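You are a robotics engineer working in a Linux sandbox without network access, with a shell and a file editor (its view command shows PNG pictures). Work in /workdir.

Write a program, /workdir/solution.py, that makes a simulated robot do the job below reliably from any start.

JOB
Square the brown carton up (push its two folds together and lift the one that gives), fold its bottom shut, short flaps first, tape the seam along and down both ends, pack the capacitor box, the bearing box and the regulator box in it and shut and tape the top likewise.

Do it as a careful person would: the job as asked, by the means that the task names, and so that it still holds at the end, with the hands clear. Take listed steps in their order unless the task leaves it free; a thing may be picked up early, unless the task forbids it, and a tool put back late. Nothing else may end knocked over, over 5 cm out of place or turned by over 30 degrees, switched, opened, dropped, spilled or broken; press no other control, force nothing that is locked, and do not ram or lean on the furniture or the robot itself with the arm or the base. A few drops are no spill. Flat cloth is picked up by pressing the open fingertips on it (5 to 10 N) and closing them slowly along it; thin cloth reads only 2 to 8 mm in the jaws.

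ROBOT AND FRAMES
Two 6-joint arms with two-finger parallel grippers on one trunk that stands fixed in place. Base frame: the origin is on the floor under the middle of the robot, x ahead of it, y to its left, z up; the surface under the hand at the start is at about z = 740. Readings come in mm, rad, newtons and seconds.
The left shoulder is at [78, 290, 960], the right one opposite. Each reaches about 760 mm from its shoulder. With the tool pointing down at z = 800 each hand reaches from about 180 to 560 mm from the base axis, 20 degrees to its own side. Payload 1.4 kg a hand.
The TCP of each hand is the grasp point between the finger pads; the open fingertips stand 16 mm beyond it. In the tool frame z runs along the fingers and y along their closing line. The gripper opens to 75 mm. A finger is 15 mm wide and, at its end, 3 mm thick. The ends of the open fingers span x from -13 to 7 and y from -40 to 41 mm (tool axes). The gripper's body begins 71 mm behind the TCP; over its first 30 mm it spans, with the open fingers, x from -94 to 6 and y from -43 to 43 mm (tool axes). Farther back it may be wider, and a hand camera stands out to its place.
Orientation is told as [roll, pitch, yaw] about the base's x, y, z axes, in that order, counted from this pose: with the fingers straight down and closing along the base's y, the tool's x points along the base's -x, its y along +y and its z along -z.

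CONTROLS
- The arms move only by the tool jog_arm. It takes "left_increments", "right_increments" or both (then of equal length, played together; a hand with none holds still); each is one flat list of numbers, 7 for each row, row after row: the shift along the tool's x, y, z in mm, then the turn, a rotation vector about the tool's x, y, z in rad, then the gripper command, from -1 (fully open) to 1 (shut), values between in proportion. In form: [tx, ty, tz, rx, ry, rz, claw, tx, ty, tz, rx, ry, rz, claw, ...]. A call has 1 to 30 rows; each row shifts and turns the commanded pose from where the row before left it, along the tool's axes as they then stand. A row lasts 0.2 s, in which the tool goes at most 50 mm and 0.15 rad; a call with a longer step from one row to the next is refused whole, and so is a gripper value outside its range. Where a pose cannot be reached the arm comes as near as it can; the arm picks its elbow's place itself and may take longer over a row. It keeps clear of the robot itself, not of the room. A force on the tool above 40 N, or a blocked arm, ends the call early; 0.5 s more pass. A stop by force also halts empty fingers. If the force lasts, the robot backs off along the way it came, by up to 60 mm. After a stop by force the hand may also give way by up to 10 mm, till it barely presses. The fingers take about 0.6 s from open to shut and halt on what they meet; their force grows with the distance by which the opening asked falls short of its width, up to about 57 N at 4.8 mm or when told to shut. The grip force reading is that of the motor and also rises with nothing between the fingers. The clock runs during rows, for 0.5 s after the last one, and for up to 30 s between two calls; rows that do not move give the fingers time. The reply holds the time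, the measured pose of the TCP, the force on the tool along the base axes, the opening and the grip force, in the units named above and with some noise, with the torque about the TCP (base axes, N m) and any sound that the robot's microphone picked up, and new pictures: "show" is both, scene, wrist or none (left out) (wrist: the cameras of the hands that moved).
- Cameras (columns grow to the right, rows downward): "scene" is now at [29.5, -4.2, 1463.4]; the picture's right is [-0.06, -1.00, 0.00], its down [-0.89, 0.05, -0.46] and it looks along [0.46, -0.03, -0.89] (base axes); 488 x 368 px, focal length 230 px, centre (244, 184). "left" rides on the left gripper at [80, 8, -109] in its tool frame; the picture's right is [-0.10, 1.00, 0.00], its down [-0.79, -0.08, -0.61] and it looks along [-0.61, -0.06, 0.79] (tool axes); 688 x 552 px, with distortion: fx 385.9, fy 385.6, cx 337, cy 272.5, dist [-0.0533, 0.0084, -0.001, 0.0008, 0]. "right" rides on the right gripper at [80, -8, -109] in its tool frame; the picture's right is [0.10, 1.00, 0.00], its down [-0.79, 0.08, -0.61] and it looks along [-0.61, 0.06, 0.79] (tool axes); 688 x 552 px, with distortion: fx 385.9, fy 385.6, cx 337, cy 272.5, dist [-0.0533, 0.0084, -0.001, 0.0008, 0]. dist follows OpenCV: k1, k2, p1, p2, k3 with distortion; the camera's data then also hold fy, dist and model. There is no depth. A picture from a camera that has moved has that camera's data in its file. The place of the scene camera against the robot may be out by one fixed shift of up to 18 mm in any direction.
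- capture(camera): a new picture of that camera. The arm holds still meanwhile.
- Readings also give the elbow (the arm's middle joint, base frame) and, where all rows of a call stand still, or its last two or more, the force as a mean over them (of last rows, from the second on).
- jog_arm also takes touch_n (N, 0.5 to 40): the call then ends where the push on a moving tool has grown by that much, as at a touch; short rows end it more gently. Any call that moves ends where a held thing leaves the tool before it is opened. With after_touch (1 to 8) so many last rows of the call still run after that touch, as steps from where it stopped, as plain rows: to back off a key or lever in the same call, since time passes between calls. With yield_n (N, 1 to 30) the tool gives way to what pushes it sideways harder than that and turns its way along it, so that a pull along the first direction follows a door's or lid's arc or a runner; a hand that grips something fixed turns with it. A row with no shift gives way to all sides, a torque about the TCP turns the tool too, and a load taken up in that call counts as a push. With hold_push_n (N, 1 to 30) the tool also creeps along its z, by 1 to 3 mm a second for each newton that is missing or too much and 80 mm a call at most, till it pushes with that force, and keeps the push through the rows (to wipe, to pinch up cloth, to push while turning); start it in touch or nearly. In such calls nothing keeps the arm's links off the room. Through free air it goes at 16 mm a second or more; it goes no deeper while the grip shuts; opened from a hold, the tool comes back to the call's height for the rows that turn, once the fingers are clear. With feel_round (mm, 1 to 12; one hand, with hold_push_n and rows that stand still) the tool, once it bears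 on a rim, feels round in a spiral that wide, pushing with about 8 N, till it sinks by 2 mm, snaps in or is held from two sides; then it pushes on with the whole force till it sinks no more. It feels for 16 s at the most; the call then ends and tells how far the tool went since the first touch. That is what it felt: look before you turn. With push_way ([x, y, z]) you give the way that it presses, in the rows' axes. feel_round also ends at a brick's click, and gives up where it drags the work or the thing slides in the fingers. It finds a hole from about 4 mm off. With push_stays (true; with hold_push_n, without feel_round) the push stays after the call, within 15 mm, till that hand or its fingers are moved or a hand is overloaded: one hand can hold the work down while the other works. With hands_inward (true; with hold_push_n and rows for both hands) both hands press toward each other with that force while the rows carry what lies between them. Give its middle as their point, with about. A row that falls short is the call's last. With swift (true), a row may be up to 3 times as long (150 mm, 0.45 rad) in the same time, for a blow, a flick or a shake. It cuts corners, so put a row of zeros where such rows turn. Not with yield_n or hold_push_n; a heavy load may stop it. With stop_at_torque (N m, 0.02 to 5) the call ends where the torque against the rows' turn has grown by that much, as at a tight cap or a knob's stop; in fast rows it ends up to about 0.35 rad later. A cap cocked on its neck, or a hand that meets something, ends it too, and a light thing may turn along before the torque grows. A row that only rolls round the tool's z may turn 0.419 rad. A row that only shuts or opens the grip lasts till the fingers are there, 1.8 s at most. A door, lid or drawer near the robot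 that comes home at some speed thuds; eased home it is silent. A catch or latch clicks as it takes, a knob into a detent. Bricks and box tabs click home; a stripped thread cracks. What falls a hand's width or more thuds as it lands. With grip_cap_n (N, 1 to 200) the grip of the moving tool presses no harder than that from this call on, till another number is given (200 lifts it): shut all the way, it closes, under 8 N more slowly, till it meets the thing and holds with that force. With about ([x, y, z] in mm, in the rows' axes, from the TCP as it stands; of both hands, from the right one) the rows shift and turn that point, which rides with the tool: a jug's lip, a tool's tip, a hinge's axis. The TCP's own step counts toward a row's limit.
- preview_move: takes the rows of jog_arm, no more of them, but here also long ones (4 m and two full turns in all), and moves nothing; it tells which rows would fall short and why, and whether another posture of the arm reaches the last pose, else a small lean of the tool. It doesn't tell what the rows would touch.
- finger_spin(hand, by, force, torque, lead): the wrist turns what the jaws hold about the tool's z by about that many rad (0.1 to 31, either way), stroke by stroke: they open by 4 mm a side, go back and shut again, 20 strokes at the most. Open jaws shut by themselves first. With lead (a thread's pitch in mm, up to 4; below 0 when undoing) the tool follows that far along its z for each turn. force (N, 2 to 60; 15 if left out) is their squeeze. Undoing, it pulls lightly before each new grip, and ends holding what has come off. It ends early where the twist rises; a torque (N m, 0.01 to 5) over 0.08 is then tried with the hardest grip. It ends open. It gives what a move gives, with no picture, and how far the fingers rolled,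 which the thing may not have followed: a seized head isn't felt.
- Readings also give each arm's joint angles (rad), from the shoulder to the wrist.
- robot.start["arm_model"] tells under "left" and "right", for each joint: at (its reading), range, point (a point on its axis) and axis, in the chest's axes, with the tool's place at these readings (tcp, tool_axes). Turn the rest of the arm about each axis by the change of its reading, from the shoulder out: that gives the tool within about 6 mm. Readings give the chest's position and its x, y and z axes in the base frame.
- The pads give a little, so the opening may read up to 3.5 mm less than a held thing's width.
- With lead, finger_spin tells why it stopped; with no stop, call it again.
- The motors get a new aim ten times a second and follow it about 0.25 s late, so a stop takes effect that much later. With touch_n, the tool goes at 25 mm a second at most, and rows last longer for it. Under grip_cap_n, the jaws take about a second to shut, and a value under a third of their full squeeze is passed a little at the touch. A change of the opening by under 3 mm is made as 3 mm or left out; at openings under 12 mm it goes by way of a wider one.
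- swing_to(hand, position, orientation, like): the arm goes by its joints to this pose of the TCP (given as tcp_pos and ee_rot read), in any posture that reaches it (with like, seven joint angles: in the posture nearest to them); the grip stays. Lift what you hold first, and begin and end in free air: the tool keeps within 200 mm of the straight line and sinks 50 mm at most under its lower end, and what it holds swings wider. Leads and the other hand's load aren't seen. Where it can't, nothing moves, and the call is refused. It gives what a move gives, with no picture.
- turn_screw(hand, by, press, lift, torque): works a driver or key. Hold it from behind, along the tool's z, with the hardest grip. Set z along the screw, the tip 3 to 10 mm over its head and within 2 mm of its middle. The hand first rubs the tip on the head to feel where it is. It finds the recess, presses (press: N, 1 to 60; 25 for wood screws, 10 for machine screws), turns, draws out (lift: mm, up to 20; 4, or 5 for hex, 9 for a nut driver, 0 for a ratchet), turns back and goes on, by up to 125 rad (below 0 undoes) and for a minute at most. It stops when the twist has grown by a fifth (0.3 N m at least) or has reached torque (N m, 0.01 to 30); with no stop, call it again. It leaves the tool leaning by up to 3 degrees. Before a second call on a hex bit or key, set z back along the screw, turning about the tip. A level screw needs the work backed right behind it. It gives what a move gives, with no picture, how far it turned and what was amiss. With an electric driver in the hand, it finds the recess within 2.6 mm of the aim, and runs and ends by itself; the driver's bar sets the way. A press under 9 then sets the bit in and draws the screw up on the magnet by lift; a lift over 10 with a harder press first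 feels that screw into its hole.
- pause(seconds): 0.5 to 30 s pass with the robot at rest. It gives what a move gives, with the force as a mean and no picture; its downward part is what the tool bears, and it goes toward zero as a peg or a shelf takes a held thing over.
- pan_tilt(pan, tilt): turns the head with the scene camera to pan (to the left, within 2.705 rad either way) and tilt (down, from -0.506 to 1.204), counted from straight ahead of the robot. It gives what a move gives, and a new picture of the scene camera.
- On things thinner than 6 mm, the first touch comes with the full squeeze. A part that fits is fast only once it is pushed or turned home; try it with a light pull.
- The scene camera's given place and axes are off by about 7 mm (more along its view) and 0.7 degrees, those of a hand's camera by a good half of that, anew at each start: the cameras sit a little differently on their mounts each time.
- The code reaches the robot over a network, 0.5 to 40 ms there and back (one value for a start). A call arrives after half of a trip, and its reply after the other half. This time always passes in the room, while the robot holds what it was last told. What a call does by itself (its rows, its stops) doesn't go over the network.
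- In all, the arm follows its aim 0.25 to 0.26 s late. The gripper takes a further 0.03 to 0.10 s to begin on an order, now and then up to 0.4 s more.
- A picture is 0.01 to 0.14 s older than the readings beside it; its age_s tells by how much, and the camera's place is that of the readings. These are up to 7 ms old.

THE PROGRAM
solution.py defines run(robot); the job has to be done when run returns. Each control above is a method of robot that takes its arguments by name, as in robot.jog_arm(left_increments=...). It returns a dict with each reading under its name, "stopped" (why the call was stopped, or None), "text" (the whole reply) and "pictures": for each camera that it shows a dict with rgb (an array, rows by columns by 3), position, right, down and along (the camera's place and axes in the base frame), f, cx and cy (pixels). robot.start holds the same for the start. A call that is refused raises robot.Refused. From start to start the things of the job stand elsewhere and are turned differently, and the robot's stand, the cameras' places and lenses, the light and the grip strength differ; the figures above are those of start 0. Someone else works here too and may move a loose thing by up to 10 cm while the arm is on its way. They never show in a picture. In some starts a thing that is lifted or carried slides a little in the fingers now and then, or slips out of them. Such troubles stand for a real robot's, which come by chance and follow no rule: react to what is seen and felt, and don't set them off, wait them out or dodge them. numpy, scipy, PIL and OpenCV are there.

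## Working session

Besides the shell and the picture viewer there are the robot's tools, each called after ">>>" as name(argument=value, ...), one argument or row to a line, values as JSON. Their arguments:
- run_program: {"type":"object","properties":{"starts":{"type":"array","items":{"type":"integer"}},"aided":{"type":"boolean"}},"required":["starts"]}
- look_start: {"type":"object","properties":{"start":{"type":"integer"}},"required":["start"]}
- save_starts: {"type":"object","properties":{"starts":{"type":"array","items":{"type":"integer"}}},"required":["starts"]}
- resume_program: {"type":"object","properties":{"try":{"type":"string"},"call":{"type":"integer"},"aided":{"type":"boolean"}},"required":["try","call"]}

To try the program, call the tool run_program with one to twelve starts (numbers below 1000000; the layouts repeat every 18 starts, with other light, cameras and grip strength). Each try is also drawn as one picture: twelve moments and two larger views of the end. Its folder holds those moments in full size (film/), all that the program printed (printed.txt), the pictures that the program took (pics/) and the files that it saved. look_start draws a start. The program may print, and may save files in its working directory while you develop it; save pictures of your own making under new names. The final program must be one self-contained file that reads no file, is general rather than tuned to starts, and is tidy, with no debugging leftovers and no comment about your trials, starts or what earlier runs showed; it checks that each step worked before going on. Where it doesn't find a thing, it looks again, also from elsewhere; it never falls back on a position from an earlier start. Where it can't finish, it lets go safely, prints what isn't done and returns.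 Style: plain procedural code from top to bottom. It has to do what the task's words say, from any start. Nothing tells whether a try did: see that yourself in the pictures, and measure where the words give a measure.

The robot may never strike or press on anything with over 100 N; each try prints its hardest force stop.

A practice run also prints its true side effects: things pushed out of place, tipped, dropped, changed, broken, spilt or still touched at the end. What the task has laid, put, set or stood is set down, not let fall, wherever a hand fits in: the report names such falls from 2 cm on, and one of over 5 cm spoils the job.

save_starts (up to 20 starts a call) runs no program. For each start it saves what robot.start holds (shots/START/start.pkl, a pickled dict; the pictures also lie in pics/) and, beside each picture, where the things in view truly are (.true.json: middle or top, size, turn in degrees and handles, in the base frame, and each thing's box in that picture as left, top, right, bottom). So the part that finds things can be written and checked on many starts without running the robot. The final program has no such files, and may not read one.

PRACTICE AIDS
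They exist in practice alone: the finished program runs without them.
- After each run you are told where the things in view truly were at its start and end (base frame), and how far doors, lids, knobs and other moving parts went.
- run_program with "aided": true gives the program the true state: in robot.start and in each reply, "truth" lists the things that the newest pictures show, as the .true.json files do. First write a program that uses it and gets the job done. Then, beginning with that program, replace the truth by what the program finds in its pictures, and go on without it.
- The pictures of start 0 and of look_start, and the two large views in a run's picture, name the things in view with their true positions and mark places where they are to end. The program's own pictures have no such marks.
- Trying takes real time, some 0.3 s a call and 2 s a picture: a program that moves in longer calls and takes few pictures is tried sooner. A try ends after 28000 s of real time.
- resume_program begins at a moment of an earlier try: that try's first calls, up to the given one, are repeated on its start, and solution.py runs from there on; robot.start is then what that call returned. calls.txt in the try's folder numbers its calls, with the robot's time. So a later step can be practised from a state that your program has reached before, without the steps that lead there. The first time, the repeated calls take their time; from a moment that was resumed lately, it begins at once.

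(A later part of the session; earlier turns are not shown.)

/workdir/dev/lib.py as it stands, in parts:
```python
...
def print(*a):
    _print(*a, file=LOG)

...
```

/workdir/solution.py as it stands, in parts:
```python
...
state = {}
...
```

```bash
cd /workdir/src; sed -n 1,480p c_job.py
```

```text
# ---------------------------------------------------------------- the small boxes

def carton_walls():
    """Place, direction and size of each wall of the standing carton, as high as its flaps rise."""
    carton, (along, across) = state["carton"], carton_axes()
    height = rim_height() - TABLE + FLAP * np.cos(rad(min(carton["flaps"].values())))
    return [(carton["at"] + side * offset / 2, carton["yaw"], (*size, height)) for side in (1, -1)
            for offset, size in ((LENGTH * along, (BOARD, WIDTH)), (WIDTH * across, (LENGTH, BOARD)))
            if carton["stance"] != "lying"]


def box_grasp(name, like=None):
    """The most upright grasp that is within reach and clear of the other things: pose and span, or None."""
    place, yaw, size = state["boxes"][name]
    obstacles = [AROUND_TRUNK] + carton_walls() + [box for other, box in state["boxes"].items() if other != name]
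    choices = []
    for quarter, tilt, twist in itertools.product(range(4), range(-40, 31, 10), (0, -12, 12)):
        span = size[1 - quarter % 2]
        along = turn((yaw + quarter * np.pi / 2 + rad(twist)) * Z) @ X
        R = axes(blend(-Z, along, -tilt), along)
        pose = place + max(12, size[2] - 18) * Z - (5 + tilt / 5) * along, R
        if span < 55 and reachable("left", pose, 0.13):
            spheres = hand_spheres("left", pose, span + 25)
            room = min([clearance(spheres, *obstacle) for obstacle in obstacles] + [12])
            cost = abs(tilt) + 2 * abs(twist) + 1.5 * span - 5 * room + abs(solve_arm("left", pose)[0][5])
            choices.append((cost + (0 if like is None else 90 * np.linalg.norm(turn_between(like, R))), pose, span))
    return min(choices, key=lambda choice: choice[0])[1:] if choices else None


def above(hand, pose, height):
    return leaned_into_reach(hand, shifted(pose, height * Z))


def at_carton(place, distance):
    return state["carton"]["stance"] != "lying" and np.linalg.norm((place - state["carton"]["at"])[:2]) < distance


def clear_above(hand, pose, height):
    """The pose raised by a height, or over the flaps where it is in or next to the standing carton."""
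    return above(hand, pose, max(height, TABLE + 230 - pose[0][2]) if at_carton(pose[0], 200) else height)


def draw_nearer(hand, top, force):
    """Drags a thing that no grasp reaches toward the shoulder, with the fingertips on its top."""
    out = unit(outward(hand, top))
    pose = leaned_into_reach(hand, (top + 5 * out, axes(-Z, -out)), -force * Z)
    move({hand: route(hand, above(hand, pose, 50))}, opening=15)
    move({hand: [loaded(hand, pose, -force * Z), loaded(hand, shifted(pose, -90 * out), -force * (Z + 0.4 * out)),
                 shifted(pose, 60 * Z - 90 * out)]}, step=15)
    step_aside(hand)


def take_box(name):
    """Picks a box up with the left hand and notes the grasp in the box's own frame."""
    for _ in range(3):
        if not box_grasp(name):
            draw_nearer("left", state["boxes"][name][0] + state["boxes"][name][2] * Z, 3)
            locate_boxes()
    grasp, expected = box_grasp(name), state["boxes"][name][0]
    require(grasp, f"the {name} cannot be reached")
    move({"left": route("left", clear_above("left", grasp[0], 100)) + [above("left", grasp[0], 55)]}, opening=75)
    seen = box_in(look("left"), name)
    if not seen:
        move({"left": [clear_above("left", shifted(grasp[0], shift * Y), 150) for shift in (0, 60)]})
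        seen = box_in(look("left"), name)
    require(seen and np.linalg.norm(seen[0] - expected) < 30, f"the {name} was moved")
    state["boxes"][name] = seen

    # What the camera tells holds only while the wrist stays turned as it is.
    pose, span = box_grasp(name, grasp[0][1]) or grasp
    spare = 12 if at_carton(pose[0], 90) else 25
    move({"left": route("left", above("left", pose, 45)) + [pose]}, step=25, opening=span + spare)
    settle("left", pose, 4)
    shift = (box_in(look("left"), name) or seen)[0] - seen[0]
    note("again", shift.round())
    require(np.linalg.norm(shift) < 20 and pose_of("left")[0][2] < pose[0][2] + 9, f"the {name} is not between the fingers")
    state["maybe fallen"].add(name)
    take_hold("left", name, span, BOX_GRIP, leeway=14)
    note("held", name)
    place, yaw, size = state["boxes"].pop(name)
    state["box in hand"] = name, size, turn(-yaw * Z) @ (pose_of("left")[0] - place), turn(-yaw * Z) @ pose[1]
    move({"left": [clear_above("left", pose_of("left"), 80)]})


def release_box(spare):
    grip("left", min(75, gap_of("left") + spare), grip_cap_n=200)
    name, size, _, _ = state.pop("box in hand")
    if size == BOXES[name]:
        state["maybe fallen"].discard(name)


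def stock_place():
    """A free place on the table to the left of the work."""
    def merit(place):
        room = min([np.linalg.norm(place - box[0]) for box in state["boxes"].values()] + [105])
        return room + 3 * min(inside_table(place), 45)

    return max((vec(x, y, TABLE) for x in range(280, 510, 10) for y in np.arange(STOCK_EDGE + 20, 420, 10)), key=merit)


def stock_box():
    """Sets the box in the hand down at a free place, with its length pointing ahead."""
    name, size, tip, R = state["box in hand"]
    place, now = stock_place(), solve_arm("left", state["aim"]["left"])[0]
    choices = []
    for yaw in rad(np.arange(0, 360, 15)):
        pose = place + turn(yaw * Z) @ tip - 2 * Z, turn(yaw * Z) @ R
        fits = reachable("left", pose, 0.12) and reachable("left", shifted(pose, 50 * Z), 0.12)
        choices.append((3 * abs(np.sin(yaw)) + 0.3 * abs(solve_arm("left", pose)[0] - now).max() - 10 * fits, yaw, pose))
    _, yaw, pose = min(choices, key=lambda choice: choice[0])
    if at_carton(pose_of("left")[0], 200):
        step_aside("left")
    move({"left": route("left", above("left", pose, 70)) + [shifted(pose, 25 * Z), shifted(pose, 10 * Z), pose]})
    release_box(22)
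    move({"left": [above("left", pose, 80)]})
    state["boxes"][name] = place, yaw, size


def boxes_in_the_way(leeway):
    locate_boxes()
    return [name for name, (place, _, _) in sorted(state["boxes"].items(), key=lambda item: -item[1][0][1])
            if place[1] < STOCK_EDGE - leeway or np.hypot(place[0] - 60, place[1] - 300) > 470 + leeway]


def clear_work_place(leeway=0):
    """Moves the boxes to the left of the work, where they can be taken from straight above."""
    for name in boxes_in_the_way(leeway):
        take_box(name)
        stock_box()
    step_aside("left")
    require(not boxes_in_the_way(leeway + 10), "a box is still in the way")


# ---------------------------------------------------------------- opening the carton

def carton_axes():
    """Level directions: along the carton to the right, and across it away from the robot."""
    along = turn(state["carton"]["yaw"] * Z) @ X
    return along, np.cross(Z, along)


def poker(hand, point, along, lean, force=0 * Z):
    """The aim for shut fingers that lean along the carton and push with their tip at the point."""
    pose = point, axes(blend(-Z, along, lean), np.cross(along, Z))
    return loaded(hand, leaned_into_reach(hand, pose, force), force)


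def at_folds(middle, along, spare, height, force=0.0, press=0.0):
    left, right = (middle + reach * along + height * Z for reach in (-LENGTH / 2 - spare, LENGTH / 2 + WIDTH + spare))
    return {"left": poker("left", left, along, 10, force * along - press * Z),
            "right": poker("right", right, along, 0, -force * along - press / 2 * Z)}


def together(*stations):
    return {hand: [station[hand] for station in stations] for hand in stations[0]}


def slide_flat():
    """Takes the flat carton between two fingertips at its folds and slides it in front of the robot."""
    middle, (along, _) = state["carton"]["at"], carton_axes()
    goal = vec(432, -50, TABLE)
    move({hand: route(hand, pose) for hand, pose in at_folds(middle, along, 16, 70).items()}, opening=0)
    move(together(at_folds(middle, along, 16, 22)))
    confirm_carton()
    move(together(at_folds(middle, along, 16, -2, 0, 4)), step=7)
    move(together(*(at_folds(middle + t * (goal - middle), unit(along * (1 - t) - Y * t), 0, -2, 7, 4)
                    for t in (0, 0, 0.2, 0.4, 0.6, 0.8, 1))), step=15)
    lag = goal[0] - (pose_of("left")[0] + pose_of("right")[0])[0] / 2
    move(together(at_folds(goal + lag * X, -Y, 0, -2, 7, 4)), step=15)
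    state["carton"].update(at=goal, yaw=-np.pi / 2)


def square_up():
    """Pushes the two folds together and lifts the right one over, past square, so that the creases keep."""
    look_at_carton()
    if state["carton"]["skew"] > rad(40):
        return
    slide_flat()
    along, stop, start = -Y, pose_of("left")[0], pose_of("right")[0]

    def station(force, angle, lean, other=-15, spare=0):
        fold = start + WIDTH * (blend(along, Z, angle) - along) + (spare + state["opening"]["right"] / 2) * along
        return {"left": poker("left", stop, along, lean, force * along - 5 * Z),
                "right": poker("right", fold, along, other, force * unit(stop - fold) - 4 * (angle < 2) * Z)}

    def span_after(*stations):
        move(together(*(station(*numbers) for numbers in stations)), step=10, spin=0.07)
        note("span", np.linalg.norm(pose_of("left")[0] - pose_of("right")[0]) - gap_of("right") / 2)
        return np.linalg.norm(pose_of("left")[0] - pose_of("right")[0]) - gap_of("right") / 2

    # Leaning, with its outer fingertip on the table, the right hand has the inner one at the very crease.
    for opening in (13, 9, 16, 12, 6):
        move(together(station(0, 1, 10, -10, 3), station(0, 3, 10, -25, 14)), step=20)
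        grip("right", opening)
        require(span_after((0, 1, 10, -25, 12), (6, 1, 10, -25)) > LENGTH + WIDTH - 25, "the folds were missed")
        flat = span_after((7, 22, 10, -25))
        span_after((24, 22, 10, -25))
        if span_after((8, 22, 12, -25), (8, 32, 18, -20)) < flat - 7:
            break
        span_after((6, 1, 10, -25))
    else:
        require(False, "the folds did not give")
    span_after((6, 38, 30), (4, 45, 40), (3, 60, 50), (2, 75, 62), (3, 90, 62), (3, 105, 62), (3, 120, 62), (3, 132, 62))
    last = station(0, 68, 45, -10, 12)
    away = {"left": poker("left", stop - 40 * along + 70 * Z, along, 30),
            "right": poker("right", last["right"][0] + 50 * along + 40 * Z, along, 0)}
    move(together(station(0, 110, 62), station(0, 90, 62), station(0, 75, 55), last, away), step=20, spin=0.1)
    step_aside("left", "right")

    look_at_carton()
    require(state["carton"]["skew"] > rad(40), "the carton did not open")


def stand_up(stance, goal, yaw):
    """Pinches the upper near flap of the lying carton and stands the carton on its far side."""
    look_at_carton()
    carton, (along, across) = state["carton"], carton_axes()
    if carton["stance"] == stance:
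        return
    wall = WIDTH * blend(along, Z, np.degrees(carton["skew"]))
    start = carton["at"] + wall + 5 * Z - 89 * across
    R = axes(blend(across, -Z, 8), along)
    move({"right": route("right", (start - 30 * across + 130 * Z, R))
          + [(start - 52 * across + height * Z, R) for height in (60, 10)]}, opening=75)
    confirm_carton()
    move({"right": [(start, R)]}, step=20)
    take_hold("right", "flap", BOARD)
    edge = carton["at"] + (HEIGHT / 2 + (FLAP if stance == "inverted" else BOARD / 2)) * across
    foot = goal - turn(-np.pi / 2 * along) @ wall / 2 - BOARD * across

    def tipped(angle, lag=0):
        way = min(angle / 70, 1)
        pivot = edge + way * (foot - edge) + (12 * np.sin(np.pi * way) + 6 * np.sin(2 * rad(angle))) * Z
        swing = turn(way * (yaw - carton["yaw"]) * Z)
        tip = pivot + turn(-rad(angle) * along) @ (start - edge)
        return goal + swing @ (tip - goal), swing @ turn(-rad(angle - lag) * along) @ R

    move({"right": [tipped(angle) for angle in (14, 28, 42, 56, 70)]}, step=25, spin=0.1)
    carton.update(stance=stance, at=goal, yaw=yaw)
    move({"right": [tipped(80, 4), tipped(90, 14)]}, step=12)
    note("tipped")
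    grip("right", 60)
    move({"right": [shifted(tipped(90, 35), 80 * Z)]})
    step_aside("right")
    look_at_carton()
    if np.linalg.norm(carton["at"] - goal) > 55:
        carton["stance"] = "lying"
    require(carton["stance"] == stance, "the carton does not stand")


def lead_carton(path, step, twist=0.0):
    """Takes the carton between two fingertips on its end walls and leads their midpoint along (place, direction)s."""
    def station(middle, yaw, force, spare=0, rise=0):
        along, aims = turn(yaw * Z) @ X, {}
        for hand, side in SIDE.items():
            tip = middle - side * (LENGTH / 2 + BOARD + spare) * along + rise * Z
            aims[hand] = poker(hand, tip, turn(side * twist * Z) @ along, side * 38, side * force * along)
        return aims

    first, last = path[0], path[-1]
    move({hand: route(hand, station(*first, 0, 45, 90)[hand], station(*first, 0, 25)[hand]) for hand in SIDE}, opening=0)
    confirm_carton()
    move(together(station(*first, 0), station(*first, 8)), step=10)
    move(together(*(station(*numbers, 8) for numbers in path), station(*last, 0), station(*last, 0, 25)), step=step, spin=0.1)
    move({hand: route(hand, station(*last, 0, 45, 90)[hand], aside(hand)) for hand in SIDE})


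def slide_carton(site):
    look_at_carton()
    at, yaw = state["carton"]["at"], state["carton"]["yaw"]
    lead_carton([(at + way * (site["at"] - at) + (rim_height() - TABLE - 35) * Z, yaw + way * (site["yaw"] - yaw))
                 for way in np.linspace(0, 1, 5)], 20)
    look_at_carton()
    require(carton_near(site, 25), "the carton did not come along")


def carton_near(site, limit):
    carton = state["carton"]
    return np.linalg.norm(carton["at"] - site["at"]) < limit and abs(carton["yaw"] - site["yaw"]) < limit / 150


# ---------------------------------------------------------------- flaps

def rim_height():
    """Height of the long flaps' hinges on the side that is up."""
    return TABLE + HEIGHT + (FLAP if state["carton"]["stance"] == "inverted" else BOARD / 2)


def long_hinge(side):
    """Middle of the hinge of the far (side 1) or the near (side -1) long flap."""
    carton, (along, across) = state["carton"], carton_axes()
    wall = WIDTH * blend(along, across, np.degrees(carton["skew"]))
    return carton["at"] + side * (wall + BOARD * across) / 2 + (rim_height() - TABLE) * Z


def hold_near_flap(holder):
    """Pinches the near long flap and slides the carton to the work place by it. Returns the hand's pose."""
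    def hold(hinge, toward):
        return hinge - HOLD_BACK * toward + 48 * Z, axes(toward - Z, -toward)

    look_at_carton()
    carton, toward = state["carton"], SIDE[holder] * carton_axes()[0]
    pinch = hold(long_hinge(-1), toward)
    move({holder: route(holder, shifted(pinch, 70 * Z - 30 * toward)) + [shifted(pinch, 55 * Z)]}, opening=55)
    confirm_carton()
    move({holder: [pinch]}, step=28)
    take_hold(holder, "long flap", BOARD)
    carton.update(at=WORK_PLACE, yaw=-np.pi / 2)
    pinch = hold(WORK_PLACE + (rim_height() - TABLE) * Z - (WIDTH + BOARD) / 2 * X, -SIDE[holder] * Y)
    move({holder: [pinch, loaded(holder, pinch, -4 * Z)]}, step=20)
    carton.update(carton_in(look("scene")) or {})
    return pinch


def fold_short_flap(holder, pusher, tilt):
    """One hand holds the carton; the other pushes the short flap on its side as far past shut as it goes."""
    pinch = hold_near_flap(holder)
    carton, (along, across) = state["carton"], carton_axes()
    out, loose = SIDE[holder] * along, not carton["floor"] and carton["flaps"]["right"] < LOCKING_FOLD
    hinge = long_hinge(-1) + (LENGTH + BOARD) / 2 * out + (WIDTH + BOARD) / 2 * across - BOARD * Z

    # A loose carton is pushed close to the held wall, so that the flap folds before the walls skew.
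    def push(angle):
        outward = blend(out, Z, max(angle, 0))
        tip = hinge + PUSH_RADIUS * (np.cos(rad(max(angle, 0))) * Z - np.sin(rad(angle)) * out) + 4 * outward
        nearer = np.interp(angle, (25, 65, 120), (20 + (19 + state["push correction"]) * loose, 20, 8))
        facing = blend(out, -across, np.interp(angle, (25, 65), (8 * loose, 0)))
        return tip - nearer * across, axes(blend(-Z, -facing, np.interp(angle, (10, 100, 165), (45, 33, 3))), facing)

    # The long flap is held leaning outward, or it would bar the short one.
    def hold(force):
        R = turn(rad(tilt) * along)
        return loaded(holder, (pinch[0] + 48 * (R @ Z - Z), R @ pinch[1]), force)

    move({pusher: route(pusher, shifted(push(-60), 40 * out + 10 * Z)) + [push(-55)], holder: [hold(-4 * Z)]})
    hinge += carton_offset(pusher)[0]
    move({pusher: [push(-14)]}, step=12, opening=45)
    if loose:
        hinge += edge_offset(look(pusher), hinge + 45 * Z - (WIDTH / 2 + BOARD + 2) * across, -across)
        move({pusher: [push(-13)]})
        settle(pusher, push(-13))
    reach = hinge - pose_of(holder)[0]
    angle, force, radial, stalls = -5.0, 1.5, 0.0, 0
    while angle < 175 and stalls < (1 if angle > 145 else 5):
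        goal = min(angle + 14, 185)
        press = force * blend(out, Z, max(angle, 0))
        state["opening"][pusher] = np.interp(goal, (50, 85), (45, 15))
        move({pusher: [loaded(pusher, push(goal), radial * blend(Z, -out, angle) - press)],
              holder: [hold(0.8 * press * (1, 1, 0) - 4 * Z)]}, step=12)
        hinge[:2] = (pose_of(holder)[0] + reach)[:2]
        arm = pose_of(pusher)[0] - 4 * blend(out, Z, max(angle, 0)) - hinge
        reached = 90 - np.degrees(np.arctan2(arm[2], -arm @ out))
        note("F %.1f %.1f angle %.0f r %.0f" % (force, radial, reached, np.hypot(arm @ out, arm[2])))
        force = np.clip(force + 0.1 * (goal + 3 - reached), 0, 10)
        radial = np.clip(0.7 * radial + 0.15 * (PUSH_RADIUS - np.hypot(arm @ out, arm[2])), -3, 3)
        angle, stalls = max(angle, reached), (stalls + 1) * (reached < angle + 3)
    note("folded", pusher, round(angle), tilt)
    back = [push(a) for a in np.linspace(angle, min(angle, 75), 4)]
    move({pusher: back + [shifted(push(min(angle, 60)), 30 * Z + 60 * out)], holder: [hold(-2 * Z)]}, step=25)
    move({holder: [pinch]})
    grip(holder, 45)
    move({holder: [shifted(pinch, 65 * Z)]})
    step_aside("left", "right")

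    # A push that ends halfway has only skewed the loose walls, and the next one keeps closer to the held wall.
    if loose and angle < 130:
        state["push correction"] = np.clip(state["push correction"] + (6 if angle > 45 else -4), -8, 14)
    else:
        carton["flaps"][pusher] = min(max(carton["flaps"][pusher], KEPT_FOLD * angle), 90)


def fold_short_flaps():
    """Folds the right short flap till it holds the carton square, then both far enough past shut to stay level."""
    flaps = state["carton"]["flaps"]
    for tilt in (5, 5, 5, 9, 9, 9, 12):
        holder, pusher = ("left", "right") if flaps["right"] < max(LOCKING_FOLD, flaps["left"]) else ("right", "left")
        if flaps[pusher] < 83:
            fold_short_flap(holder, pusher, tilt)
            look_at_carton()
            if abs(state["carton"]["skew"] - np.pi / 2) > rad(13):
                flaps.update(left=0.0, right=10.0)
    require(min(flaps["left"], flaps["right"]) > 77, "a short flap does not stay folded")


def flap_pinch(side, depth, radius, angle):
    """The left hand at the left end of a long flap that is bent by an angle."""
    along, across = carton_axes()
    up = blend(Z, -side * across, angle)
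    swing = turn(max(rad(-88) - state["carton"]["yaw"], 0) * Z)
    return long_hinge(side) + (depth - LENGTH / 2) * along + radius * up, swing @ axes(along - 0.35 * up, -up)


def roll_long_flap(side, depth, radius):
    """Slides the carton by the pinched flap and rolls that over its hinge, or back up where it does not go down."""
    carton, pinch = state["carton"], partial(flap_pinch, side, depth, radius)
    state["holding"].add("left")
    carton.update(FAR_CREASE_SITE if side > 0 else TAPE_SITE)
    along = carton_axes()[0]
    carton["at"] = carton["at"] + max(PINCH_DEPTH - depth, 0) * along
    move({"left": [pinch(2)]}, step=20, spin=0.08)
    move({"left": [loaded("left", pinch(angle), -7 * Z, long_hinge(side) - 30 * along, side * min(angle / 40, 0.35) * along)
                   for angle in (3, 3, 10, 20, 35, 50, 65, 82)]}, step=10, spin=0.1)
    note("rolled", np.degrees(turn_between(pinch(82)[1], pose_of("left")[1])))
    if np.linalg.norm(turn_between(pinch(82)[1], pose_of("left")[1])) > rad(10):
        move({"left": [pinch(angle) for angle in (50, 25, 0, -15, 0)]}, step=12)
        return 0.0
    ask("pause", seconds=6)
    move({"left": [pinch(65), pinch(CREASED)]}, step=12)
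    return CREASED


def crease_long_flap(name):
    """Pinches the left end of a long flap and folds it down, so that it stays leaning over the carton."""
    look_at_carton()
    flaps, side = state["carton"]["flaps"], 1 if name == "far" else -1
    if flaps[name]:
        return
    if clearance(hand_spheres("left", flap_pinch(side, -30, 60, 0), 45), *TRUNK) < 25:
        rest_gun()
        slide_carton(FAR_CREASE_SITE)
    move({"left": route("left", flap_pinch(side, -40, 100, 0)) + [flap_pinch(side, -30, 60, 0)]}, opening=45)
    confirm_carton()

    # Fingers that miss the flap go deeper; those that butt on the other flap's edge take it nearer to its hinge.
    depth, radius = PINCH_DEPTH, 58
    for _ in range(3):
        move({"left": [flap_pinch(side, depth, radius, 0)]}, step=20)
        if grip("left", 0, grip_cap_n=200) < 1:
            depth += 13
        else:
            flaps[name] = roll_long_flap(side, depth, radius)
            depth, radius = depth - 6, 48
        grip("left", 30)
        if flaps[name]:
            break
    move({"left": [shifted(flap_pinch(side, -27, 60, flaps[name]), 8 * X)]})
    require(flaps[name], f"the {name} long flap did not fold")


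# ---------------------------------------------------------------- the tape gun

def gun_grasp(place, yaw):
    return place + turn(yaw * Z) @ GUN_GRASP[0], turn(yaw * Z) @ GUN_GRASP[1]


def gun_near(place, yaw):
    return np.linalg.norm((state["gun"][0] - place)[:2]) < 32 and abs(wrapped(heading(state["gun"][1]) - yaw)) < rad(13)


def lead_gun(path):
    """Takes the resting gun by its handle at the first pose, leads it through the others and lets go."""
    move({"right": route("right", above("right", path[0], 130)) + [above("right", path[0], 75)]}, opening=62)
    offset = gun_offset()
    path = [shifted(pose, offset) for pose in path]
    move({"right": [shifted(path[0], 40 * Z), path[0]]}, step=20)
    take_hold("right", "tape gun's handle", 31, leeway=12)
    move({"right": [loaded("right", pose, 3 * Z) for pose in path] + path[-1:]}, step=20, spin=0.1)
    grip("right", 70)
    move({"right": [leaned_into_reach("right", shifted(path[-1], height * Z - 40 * path[-1][1][:, 2])) for height in (10, 80)]})
    step_aside("right")


def shift_gun(goal, goal_yaw):
    """Slides the gun to a place, and turns it as far toward a direction as the wrist allows."""
    place, G = state["gun"]
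    shift, choices = (goal - place) * (1, 1, 0), []
    for way, share in itertools.product((1, -1), np.linspace(0, 1, 9)):
        path = []
        for t in np.linspace(0, 1, 6):
            swing = turn(t * share * wrapped(goal_yaw - heading(G)) * Z)
            handle = place + t * (shift + 12 * unit(shift)) + swing @ G @ GUN_HANDLE
            out = outward("right", handle)
            pointing = blend(-Z, unit(out), np.interp(np.linalg.norm(out), (460, 680), (0, 50)))
            path.append((handle + 15 * pointing, axes(pointing, way * swing @ G @ X * (1, 1, 0))))
        choices.append((all(reachable("right", pose, 0.06) for pose in path), share, path))
    lead_gun(max(choices, key=lambda choice: choice[:2])[2])
```

```bash
cd /workdir/src; sed -n 480,1004p c_job.py
```

```text
def roll_gun_over():
    """Rolls the gun about its handle, away from the carton, onto its edge."""
    place, G = state["gun"]
    handle, axis, path = place + G @ GUN_HANDLE, unit(G @ X * (1, 1, 0)), []
    for angle in rad(np.linspace(0, 72, 7)):
        origin, rolled = resting_gun(turn(angle * axis) @ G, (0, 0, 0))
        R = turn(angle * axis) @ axes(-Z, -axis)
        path.append((vec(*handle[:2], (origin + rolled @ GUN_HANDLE)[2]) + 10 * R[:, 2], R))
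    lead_gun(path)


def tip_gun(lower):
    """Nudges the gun off its edge with a fingertip on its roll: right side up, where there is room for that."""
    place, G = state["gun"]
    hub = place + G @ GUN_HUB

    def room(way):
        landing = hub + 90 * way
        return min(inside_table(landing), np.linalg.norm(landing - state["carton"]["at"]) - 150,
                   (660 - np.linalg.norm(outward("right", landing))) / 4, 20)

    # The fingertip leads and rises as it pushes; pressing down, it would only slide the gun.
    way, out = max((-G[:, 2], G[:, 2]), key=room), unit(outward("right", hub))
    over, beside, *nudge = (leaned_into_reach("right", (hub + reach * way + height * Z, axes(0.6 * way + 0.4 * out - Z, -out)))
                            for reach, height in ((-70, 150), (-60, 28 - lower), (-28, 30 - lower), (42, 62 - lower), (0, 150)))
    move({"right": route("right", over) + [beside]}, opening=0)
    move({"right": nudge}, step=15)
    step_aside("right")


def bring_gun(site):
    """Gets the gun to lie right side up at a site."""
    for lower in (3, 16, 9) * 3:
        locate_gun()
        place, G = state["gun"]
        facing, hub = round(G[2, 2]), place + G @ GUN_HUB
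        goal = site if facing > 0 else GUN_ROLLING_SITE
        to_hub, to_handle = (np.linalg.norm(outward("right", part)) for part in (hub, place + G @ GUN_HANDLE))
        if not facing:
            tip_gun(lower)
        elif to_handle > max(590, to_hub + 60):
            draw_nearer("right", hub + GUN_HALF * Z, 10)
        elif not gun_near(*goal):
            shift_gun(*goal)
        elif facing < 0:
            roll_gun_over()
        else:
            return
    raise RuntimeError("the tape gun does not come to its place")


def carrying_gun(pose, force=0 * Z):
    """The aim that holds the gun at the hand's pose and presses its roller with a force."""
    G = pose[1] @ state["gun in hand"][1].T
    origin = pose[0] - G @ state["gun in hand"][0]
    moment = np.cross(G @ (ROLLER - GUN_BALANCE), force) / 1000
    return loaded("right", pose, GUN_WEIGHT * Z + force, origin + G @ GUN_BALANCE, moment)


def gun_aim(roller, along, lean, force=0 * Z):
    """The aim for the gun upright on its roller, with its handle leaning against the carton's direction."""
    down = blend(-Z, along, lean)
    G = axes(np.cross(down, blend(along, Z, lean)), down)
    tip, R = state["gun in hand"]
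    return carrying_gun((roller + G @ (tip - ROLLER), G @ R), force)


def gun_waiting(height=45):
    return gun_aim(vec(450, -485, TABLE + height), turn(rad(-70) * Z) @ X, 0)


def gun_spheres(pose):
    spheres = np.array([(33 + 30 * np.cos(angle), 7.5 + 30 * np.sin(angle), 0, 30) for angle in np.arange(8) * np.pi / 4]
                       + [(x, y, z, 13) for x, y in ((141, -50), (125, -24)) for z in (-17, 17)])
    return np.c_[pose[0] + (spheres[:, :3] - state["gun in hand"][0]) @ GUN_GRASP[1] @ pose[1].T, spheres[:, 3]]


def gun_rising(pose):
    """Aims that turn the gun from lying to upright, no higher than it takes to clear table and carton."""
    carton, aims = state["carton"], []
    bulk = LENGTH + 10, WIDTH + 10, rim_height() - TABLE + FLAP * np.cos(rad(min(carton["flaps"].values())))
    start, end = (solve_arm("right", aim)[0] for aim in (carrying_gun(shifted(pose, 50 * Z)), gun_waiting()))
    for q in np.linspace(start, end, 11)[1:-1]:
        aim = arm_chain("right", q)[-1]
        for lift in range(0, 260, 10):
            spheres = gun_spheres(shifted(aim, (lift - 40) * Z))
            room = min((spheres[:, 2] - spheres[:, 3]).min() - TABLE + 5, clearance(spheres, carton["at"], carton["yaw"], bulk))
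            if room > 30 or not reachable("right", shifted(aim, (lift + 10) * Z), -0.1):
                break
        aims.append(shifted(aim, lift * Z))
    return [carrying_gun(shifted(pose, 50 * Z))] + aims + [gun_waiting()]


def take_gun():
    if "right" in state["holding"]:
        return
    bring_gun(GUN_REST)
    pose = gun_grasp(state["gun"][0], heading(state["gun"][1]))
    move({"right": route("right", shifted(pose, 100 * Z)) + [shifted(pose, 70 * Z)]}, opening=60)
    pose = shifted(pose, gun_offset())
    move({"right": [shifted(pose, 55 * Z), pose]}, step=20)
    settle("right", pose)
    take_hold("right", "tape gun's handle", 23)
    state["gun in hand"] = GUN_GRASP
    note("gun held")
    move({"right": [carrying_gun(shifted(pose, 10 * Z))] + gun_rising(pose)}, step=30)


def rest_gun():
    if "right" in state["holding"]:
        pose = gun_grasp(*GUN_REST)
        state["gun in hand"] = state["gun in hand"][0], GUN_GRASP[1]
        move({"right": gun_rising(pose)[::-1]}, step=30)
        move({"right": [carrying_gun(shifted(pose, 20 * Z)), pose]}, step=12)
        grip("right", 60)
        del state["gun in hand"]
        move({"right": [shifted(pose, 100 * Z)]})
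        step_aside("right")
    bring_gun(GUN_REST)


def return_gun():
    bring_gun(state["gun home"])


# ---------------------------------------------------------------- taping

def seam_top():
    return state["carton"]["at"] + (rim_height() + BOARD / 2 - TABLE) * Z


def roller_at():
    """Where the readings put the roller: along the seam, across it and above it."""
    (tip, R), (grasp, Q) = pose_of("right"), state["gun in hand"]
    return turn(-state["carton"]["yaw"] * Z) @ (tip + R @ Q.T @ (ROLLER - grasp) - seam_top())


def roll(*stations):
    """Runs the roller through stations: place along the seam, height over it, lean, and the push both ways.

    The roller is steered back onto the last station in those directions in which it does not bear on the carton.
    """
    along, (place, height, _, push, press) = carton_axes()[0], stations[-1]
    goal, free = vec(place, 0, height), vec(0, 0.5, not press) if push or press else np.ones(3)
    frame, heard = turn(state["carton"]["yaw"] * Z), ""
    for way in (stations, stations[-1:], stations[-1:]):
        heard += move({"right": [gun_aim(seam_top() + frame @ (state["steering"] + (place, 0, height)), along, lean,
                                         push * along - press * Z) for place, height, lean, push, press in way]}, step=10)
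        error = free * (goal - roller_at())
        state["steering"] = np.clip(state["steering"] + 0.7 * error, -35, 35)
        note("roll", np.round(stations[-1]), state["steering"].round(), heard)
        if abs(error).max() < 5:
            break
    return heard


def long_flap_shape(side, angle):
    along, across = carton_axes()
    board = prism(itertools.product((-LENGTH / 2, LENGTH / 2), (-BOARD / 2, BOARD / 2)), 0, FLAP)
    return "card", long_hinge(side) + board @ vec(along, across, blend(Z, -side * across, angle))


def shade_around(view, middle, reach):
    """The dark share of a level square."""
    square = vec(*itertools.product(np.linspace(-reach, reach, 15), repeat=2)) @ carton_axes()
    note("shade", np.sum(sample(view, likeness(view, "shade"), middle + square)) / len(square))
    return np.sum(sample(view, likeness(view, "shade"), middle + square)) / len(square)


def seam_offset():
    """Where the left camera sees the seam. Gaping long flaps stand out against the dark gap between the short ones."""
    view = look("left")
    angle = CREASED if shade_around(view, seam_top(), 60) > 0.04 else 90.0
    state["carton"]["flaps"].update(near=angle, far=angle)
    gap = seam_top() + vec(*itertools.product((FLAP - LENGTH / 2, LENGTH / 2 - FLAP), (-70, 70))) @ carton_axes()
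    shape = known_carton() + [("shade", gap), long_flap_shape(1, angle), long_flap_shape(-1, angle)]
    return offset_in(view, "left", "carton", shape, 40)


def press_flaps():
    """Comes down astride both long flaps with the open left hand and holds them shut."""
    carton, (along, across) = state["carton"], carton_axes()
    spot = seam_top() - 40 * along
    R = above("left", (spot, axes(along - Z, -along)), 90)[1]
    move({"left": route("left", (spot - 90 * along + 105 * Z, R)) + [(spot - 35 * along + 95 * Z, R)]}, opening=75)
    confirm_carton()
    shift, twist = seam_offset()
    spot += shift - shift @ along * along + state["seam correction"] * across
    R = turn(turn_between(np.eye(3), twist) @ along * along) @ R
    move({"left": [(spot + 84 * Z, R)]}, step=20)
    settle("left", (spot + 84 * Z, R))

    # The jaws close as the flaps go down, so that the fingertips need not slide on them.
    for height, force, opening in ((44, 1, 75), (38, 2.5, 62), (30, 4, 52), (18, 7, 45), (0, 18, 42)):
        move({"left": [loaded("left", (spot + height * Z, R), force * (0.1 * along - Z))]}, step=12, opening=opening)
    note("pressed", turn(-carton["yaw"] * Z) @ (pose_of("left")[0] - spot))
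    spot -= carton["at"]
    carton.update(carton_in(look("scene"), flaps=SHUT) or {})

    # It is dark under a flap that a finger has missed, and the next try keeps more to that side.
    view, tip = look("left"), pose_of("left")[0]
    near, far = (int(shade_around(view, tip + R @ TIP - 25 * along + 35 * side * across, 20) > 0.08) for side in (-1, 1))
    state["seam correction"] = 7 * (far - near)
    require(near + far == 0 and abs(vec(across, Z) @ (tip - carton["at"] - spot)).max() < 15, "the long flaps did not shut")


def sight_gun():
    """Measures how the gun sits in the fingers."""
    view, (tip, R) = look("scene"), pose_of("right")
    G = R @ state["gun in hand"][1].T
    seated, slid = ((grasp, *displacement(view, gun_shape(view, tip - G @ grasp, G), tip))
                    for grasp in (GUN_GRASP[0], GUN_GRASP[0] - 70 * X))
    grasp, shift, twist, share = slid if slid[3] > seated[3] + 0.04 else seated
    G = twist @ G
    state["gun in hand"] = grasp - G.T @ shift, G.T @ R
    note("sighted", share)
    require(share > 0.18 and not gun_has_slid(), "the tape gun does not sit in the hand as it was taken")


def gun_has_slid():
    return "gun in hand" in state and (GUN_GRASP[0] - state["gun in hand"][0]) @ X > 40


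def sight_roller():
    """Measures where the roller is on the half-taped seam, and moves the carton's place to match."""
    view, carton, (tip, R), (grasp, Q) = look("scene"), state["carton"], pose_of("right"), state["gun in hand"]
    top = seam_top()[2]
    strip = prism(itertools.product((-60, LENGTH / 2 + BOARD), (-24, 24)), top, top)

    def shape(numbers):
        x, y, yaw = numbers[:3]
        G = turn(numbers[5:]) @ R @ Q.T
        return (carton_shape(carton, (x, y, yaw, carton["skew"])) + [("tape", strip @ turn(yaw * Z).T + (x, y, 0))]
                + gun_shape(view, vec(*numbers[3:5], top + 12) - G @ ROLLER, G))

    guess = vec(*carton["at"][:2], carton["yaw"], *(tip + R @ Q.T @ (ROLLER - grasp))[:2], 0, 0, 0)
    numbers = fit(view, shape, guess, (7, 7, 0.04, 7, 7, 0.06, 0.06, 0.06), 0.0005)[0]
    seen = vec(*numbers[3:5] - numbers[:2], 0) @ turn(numbers[2] * Z)
    note("sighted", "roller", seen[:2].round(), roller_at()[:2].round())
    carton["at"] = carton["at"] + np.clip(roller_at() - seen, -20, 20)[:2] @ carton_axes()


def feel_far_wall():
    """Corrects the carton's place by the roller that bears on its far end wall."""
    error = roller_at()[0] - 121
    require(abs(error) < 30, "the far end wall was missed")
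    state["carton"]["at"] = state["carton"]["at"] + error * carton_axes()[0]


def start_tape():
    """Sticks the tape low on the far end wall and rolls it up and onto the seam."""
    (along, _), top = carton_axes(), seam_top()
    move({"right": [gun_waiting(top[2] - TABLE), gun_aim(top + 160 * along + 5 * Z, along, -8)]})
    sight_gun()
    state["steering"] = np.zeros(3)
    roll((155, -58, -10, 0, 0))
    first = roll((135, -58, -10, 0, 0), (120, -58, -10, -3.5, 0))
    feel_far_wall()
    first += roll((121, -58, -10, -6, 0), (121, -50, -10, -6, 0), (121, -40, -10, -6, 0))
    feel_far_wall()
    heard = roll((121, -30, -9, -6, 0), (121, -20, -7, -6, 0), (121, -18, -6, -2, 0))

    # The roller climbs in small steps till it slips in over the corner, and then dabs its way over the flaps' ends.
    for height in range(-12, 31, 6):
        heard += roll((117 - height / 3, height, -4, -1.8, 0))
        if roller_at()[0] < 100:
            break
    require(roller_at()[0] < 100, "a long flap stands up")
    require("rip" in first + heard, "the tape did not take")
    level = roller_at()[2]
    for place in (99, 86):
        heard += roll((place, level + 2, -3, 0, 0), (place, level - 3, -3, 0, 6))
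    level = roller_at()[2]
    heard += roll((70, level, -1, -1, 7))
    require(roller_at()[0] < 95, "the roller caught on the carton's edge")
    heard += roll((50, level, 0, -1, 8), (35, level, 0, -1, 10))
    state["carton"]["flaps"].update(SHUT)
    return heard


def hold_down(place, offset):
    """Sets the shut left fingers on the carton, at a place along the seam and an offset beyond it."""
    along, across = carton_axes()
    hold = (seam_top() + place * along + offset * across,
            axes(blend(blend(along, -across, 47), -Z, 25), -Z) @ turn(rad(-70) * Z))
    now = pose_of("left")
    move({"left": [now, shifted(now, 30 * Z - 20 * along)]})
    move({"left": route("left", shifted(hold, 25 * Z))}, opening=0)
    move({"left": [hold, loaded("left", hold, -13 * Z)]}, step=15)


def finish_tape():
    """Rolls on along the seam, leans the blade clear, feels for the near edge and rolls down the wall."""
    level, heard = roller_at()[2] + 3, ""
    for place, lean, pull in ((0, 4, -1), (-30, 9, -1), (-52, 14, -0.5), (-58, 28, 0), (-63, 41, 0), (-68, 54, 0)):
        heard += roll((place, level, lean, pull, 7))
    sight_roller()

    # The gun veers away from the robot at the wall. After a run that left a gap, the allowance for that is varied.
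    state["carton"]["at"] = state["carton"]["at"] - (5, 13, -3)[state["faulty runs"] % 3] * carton_axes()[1]
    start, _, level = roller_at()
    for place in np.arange(start - 8, -170, -8):
        heard += roll((place, level, 54, 0, 7))
        if roller_at()[2] < level - 11:
            break
    wall = roller_at()[0] + 3
    require(-175 < wall < -95, "the near end wall was missed")
    heard += roll((wall - 2, level - 16, 57, 0, 0), (wall - 2, level - 29, 60, 0, 0))
    hold_down(-40, 12)
    for depth, push in ((29, 3), (31, 7), (44, 7)):
        heard += roll((roller_at()[0] + 2, level - depth, 60, push, 0))
    roll((roller_at()[0] + 2, level - 58, 60, 7, 0))
    return heard


def cut_tape():
    """Tips the blade against the wall."""
    wall, _, height = roller_at()
    cut = any("snap" in roll((wall, height - (60 - lean) / 3, lean, 4, 0)) for lean in (44, 36, 28, 20, 12))
    roll((wall - 35, -45, 25, 0, 0), (wall - 35, 50, 25, 0, 0))
    return cut


def tape_shown():
    """The share of the seam and of the near end's upper part on which the head camera sees tape."""
    view, (along, across), top = look("scene"), carton_axes(), seam_top()
    line = vec(*[top + place * along for place in range(-100, 101, 20)],
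               *[top - (LENGTH / 2 + BOARD) * along - depth * Z for depth in (15, 30)])
    tape, card = (sample(view, view["hsv"][..., 1], line - offset * across) for offset in (0, 50))
    note("tape", (100 * (tape - card)).round())
    return np.mean(tape - card > 0.1)


def withdraw_gun():
    (along, _), top = carton_axes(), seam_top()
    if roller_at()[1] > -100:
        move({"right": [gun_aim(top + max(roller_at()[0], 0) * along + 60 * Z, along, 10), gun_waiting(top[2] + 60 - TABLE)]})
    move({"right": [gun_waiting()]})
    restore_aim("right")


def tape_seam():
    """Holds the long flaps shut and runs the tape up the far end, along the seam and down the near end."""
    look_at_carton()
    if not carton_near(TAPE_SITE, 25):
        step_aside("left")
        rest_gun()
        slide_carton(TAPE_SITE)
    if gun_has_slid():
        rest_gun()
    take_gun()
    press_flaps()
    heard = start_tape()
    hold_down(-65, 55)
    heard += finish_tape()
    cut = cut_tape()
    withdraw_gun()
    now = pose_of("left")
    move({"left": [now, shifted(now, 50 * Z - 30 * carton_axes()[0])]})
    step_aside("left")
    look_at_carton()
    taped = tape_shown() == 1 and cut and "snap" not in heard
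    state["faulty runs"] = 0 if taped else state["faulty runs"] + 1
    require(taped, "the tape does not run from end to end")


# ---------------------------------------------------------------- turning over and packing

def lay_on_side():
    """Lifts the carton between two fingertips off its middle, so that it swings its opening toward the robot."""
    carton = state["carton"]
    look_at_carton()
    lead_carton([(carton["at"] + reach * carton_axes()[1] + height * Z, carton["yaw"])
                 for reach, height in ((-40, 111), (-40, 190), (-5, 190), (0, 125))], 10, rad(14))
    note("turned")
    look_at_carton()
    require(tape_shown() < 0.5, "the carton did not turn over")
    carton.update(stance="lying", floor=True, flaps=dict.fromkeys(SHUT, 0.0))


def in_carton(aside, height, lengthwise=4):
    """The left hand in the open carton, with its fingers closing across it and its wrist leaning off the flaps."""
    along, across = carton_axes()
    tip = state["carton"]["at"] + lengthwise * along + aside * across + (2 * BOARD + height) * Z
    return leaned_into_reach("left", (tip, axes((lengthwise + 8) * along + max(aside, 0) * across - 180 * Z, -along)))


def enter_carton(level):
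    over = in_carton(0, level + 200)
    move({"left": route("left", above("left", shifted(over, -175 * carton_axes()[0]), 5), over)})
    confirm_carton()
    move({"left": [in_carton(0, level + 165)]})
    state["carton"]["at"] = state["carton"]["at"] + carton_offset("left", 250 * Z)[0] * (1, 1, 0)
    move({"left": [in_carton(0, level + 130), in_carton(0, level + 90)]}, step=20)


def leave_carton():
    move({"left": [in_carton(0, height) for height in (75, 130, 215)]}, step=25)
    step_aside("left")


def lower_hand(aside, level, lengthwise):
    """Lowers the left fingertips to a level over the carton's floor, and tells whether they got there."""
    start = in_carton(aside, level + 48, lengthwise)
    move({"left": [shifted(state["aim"]["left"], (start[0] - state["aim"]["left"][0]) * Z), start]}, step=20)
    settle("left", start)
    move({"left": [shifted(state["aim"]["left"], -50 * Z)]}, step=9)
    note("down", pose_of("left")[0] - in_carton(aside, level, lengthwise)[0])
    return pose_of("left")[0][2] < start[0][2] - 32


def push_to_wall(side, edge, lengthwise):
    """Goes down beside a box's inner edge and opens the fingers, so that it slides up to its wall."""
    lower_hand(side * (edge - 14), 0, lengthwise)
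    for opening, aside in ((20, -8), (38, 0), (56, 3)):
        move({"left": [in_carton(side * aside, 8, lengthwise)]}, step=4, opening=opening)
    note("spread")
    grip("left", 0)


def make_room(width):
    """Pushes the packed boxes to their walls till so wide a strip of the floor is free. Returns its middle."""
    enter_carton(15)
    for name in 2 * state["packed"][::-1] + [None]:
        move({"left": [in_carton(0, 70)]}, step=20, opening=0)
        outlines, edges = sight_packed(state["packed"]), {-1: WIDTH / 2}
        edges.update({PACKING_SIDE[box]: min(PACKING_SIDE[box] * corners[:, 1]) for box, corners in outlines.items()})
        note("room", np.round(list(edges.values())), np.round([corners[:, 0].mean() for corners in outlines.values()]))
        if sum(edges.values()) > width or not name:
            break

        # The fingers widen to one side, so they bear on the box's middle when their tips are off it.
        push_to_wall(PACKING_SIDE[name], edges[PACKING_SIDE[name]], np.clip(outlines[name][:, 0].mean() - 15, -8, 12))
    leave_carton()
    return state["carton"]["at"] + (edges[1] - edges[-1]) / 2 * carton_axes()[1]


def pack_box(name):
    """Sets a box down on the carton's floor: toward the far or the near wall, or between the others."""
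    look_at_carton()
    clear_work_place(10)
    carton, side = state["carton"], PACKING_SIDE[name]
    place = make_room(100 if side else 64) if state["packed"] else carton["at"] + 15 * side * carton_axes()[1]
    look_at_carton()
    take_box(name)
    level = state["box in hand"][2][2]
    enter_carton(level)
    aside = np.clip((place - carton["at"]) @ carton_axes()[1], -20, 20)
    require(any(lower_hand(aside + shift, level, 6) for shift in (0, 6, -6, 12, -12)), f"the {name} finds no room in the carton")
    release_box(18 if side else 9)
    move({"left": [shifted(state["aim"]["left"], 40 * Z), in_carton(0, 90)]}, step=15)
    sight_packed([name])
    state["packed"].append(name)
    leave_carton()


# ---------------------------------------------------------------- the job

def shutting(side):
    return [(f"fold the short flaps of the {side}", fold_short_flaps),
            (f"take the tape gun for the {side}", take_gun),
            (f"fold the far long flap of the {side}", crease_long_flap, "far"),
            (f"fold the near long flap of the {side}", crease_long_flap, "near"),
            (f"tape the {side}", tape_seam),
            (f"lay the tape gun down after the {side}", rest_gun),
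            (f"slide the carton back after the {side}", slide_carton, TURNING_SITE)]


STEPS = [("find the things", survey),
         ("clear the work place", clear_work_place),
         ("square the carton up", square_up),
         ("stand the carton bottom up", stand_up, "inverted", WORK_PLACE - 110 * Y, -np.pi / 2),
         *shutting("bottom"),
         ("lay the carton on its side", lay_on_side),
         ("stand the carton upright", stand_up, "upright", WORK_PLACE, PACK_YAW),
         *((f"pack the {name}", pack_box, name) for name in PACKING_SIDE),
         *shutting("top"),
         ("put the tape gun back", return_gun)]


def let_go():
    """Takes the load off the arms and draws them clear. A box is set down; the tape gun stays in the hand."""
    for hand, thing in (("right", "gun in hand"), ("left", "box in hand")):
        if gap_of(hand) < 1 or thing not in state:
            state.pop(thing, None)
            state["holding"].discard(hand)
    if "right" in state["holding"]:
        move({"right": [carrying_gun(shifted(pose_of("right"), height * Z)) for height in (0, 50)]})
        withdraw_gun()
    free = {hand: pose_of(hand) for hand in ("right", "left") if hand not in state["holding"]}
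    move(together(free))
    for hand, pose in free.items():
        grip(hand, min(75, gap_of(hand) + 12), grip_cap_n=200)
        back = shifted(pose, -30 * pose[1][:, 2])
        move({hand: [clear_above(hand, back if clearance(hand_spheres(hand, back, 75), *TRUNK) > 30 else pose, 50)]})
        grip(hand, 75)
        step_aside(hand)
    if "left" in state["holding"]:
        move({"left": [clear_above("left", pose_of("left"), 50)]})
        stock_box()
        step_aside("left")


def attempt(step, *arguments):
    """Tries a step up to seven times, and lets go before each new try."""
    for left in reversed(range(7)):
        try:
            return step(*arguments)
        except RuntimeError as trouble:  # noted
            note("!!", trouble)
            if not left:
                raise
            if step is not let_go:
                attempt(let_go)


def begin(robot):
    state.clear()
    state.update(robot=robot, reading={name: value for name, value in robot.start.items() if name != "pictures"})
    state.update(aim={hand: pose_of(hand) for hand in SIDE}, opening={hand: 75.0 for hand in SIDE}, holding=set(), astray=set())
    state.update(head=None, mounts={}, white={}, clutter=False)
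    state.update({"packed": [], "maybe fallen": set(), "seam correction": 0, "push correction": 0, "faulty runs": 0})
    state["bare table"] = vec(*itertools.product(range(280, 570, 10), range(-620, 330, 10), [TABLE]))
    state["carton"] = dict(stance="lying", yaw=-np.pi / 2, skew=rad(2), floor=False, flaps=dict.fromkeys(SHUT, 0.0))
```

```bash
cd /workdir/src; ./sub c_job.py <<'E'
(20 + (19 + state["push correction"]) * loose, 20, 8))
===>
(20 + (16 + state["push correction"]) * loose, 20, 8))
=====
(6 if angle > 45 else -4), -8, 14)
===>
(6 if angle > 58 else -4), -8, 14)
E
./mkfinal; cd ..; awk 'length>125{print FILENAME": "FNR": "length}' solution.py; awk 'length>120' solution.py | wc -l
python3 - <<'E'
import ast,re
src=open('/workdir/solution.py').read()
t=ast.parse(src)
names=[]
for n in t.body:
    if isinstance(n,ast.FunctionDef): names.append(n.name)
    if isinstance(n,ast.Assign):
        for tg in n.targets:
            names+= [x.id for x in ast.walk(tg) if isinstance(x,ast.Name)]
    if isinstance(n,(ast.Import,ast.ImportFrom)): names+=[a.asname or a.name for a in n.names]
loads=[x.id for x in ast.walk(t) if isinstance(x,ast.Name) and isinstance(x.ctx,ast.Load)]
print("unused top:",[n for n in names if n not in loads])
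for f in t.body:
    if isinstance(f,ast.FunctionDef):
        st={x.id for x in ast.walk(f) if isinstance(x,ast.Name) and isinstance(x.ctx,ast.Store)}|{a.arg for x in ast.walk(f) if isinstance(x,ast.arguments) for a in x.args}
        ld={x.id for x in ast.walk(f) if isinstance(x,ast.Name) and isinstance(x.ctx,ast.Load)}
        u=st-ld-{'_'}
        if u: print(f.name,u)
print(re.findall(r'.*(?:open\(|imwrite|imread|pickle|np\.load|np\.save).*',src))
E
```

```text
 1741 10815 82107 ../solution.py
solution.py: 425: 128
solution.py: 447: 127
solution.py: 498: 126
solution.py: 555: 128
solution.py: 624: 131
solution.py: 994: 126
solution.py: 1186: 128
solution.py: 1229: 127
solution.py: 1230: 128
solution.py: 1292: 128
solution.py: 1535: 126
solution.py: 1643: 129
solution.py: 1713: 128
29
unused top: ['run']
[]
```

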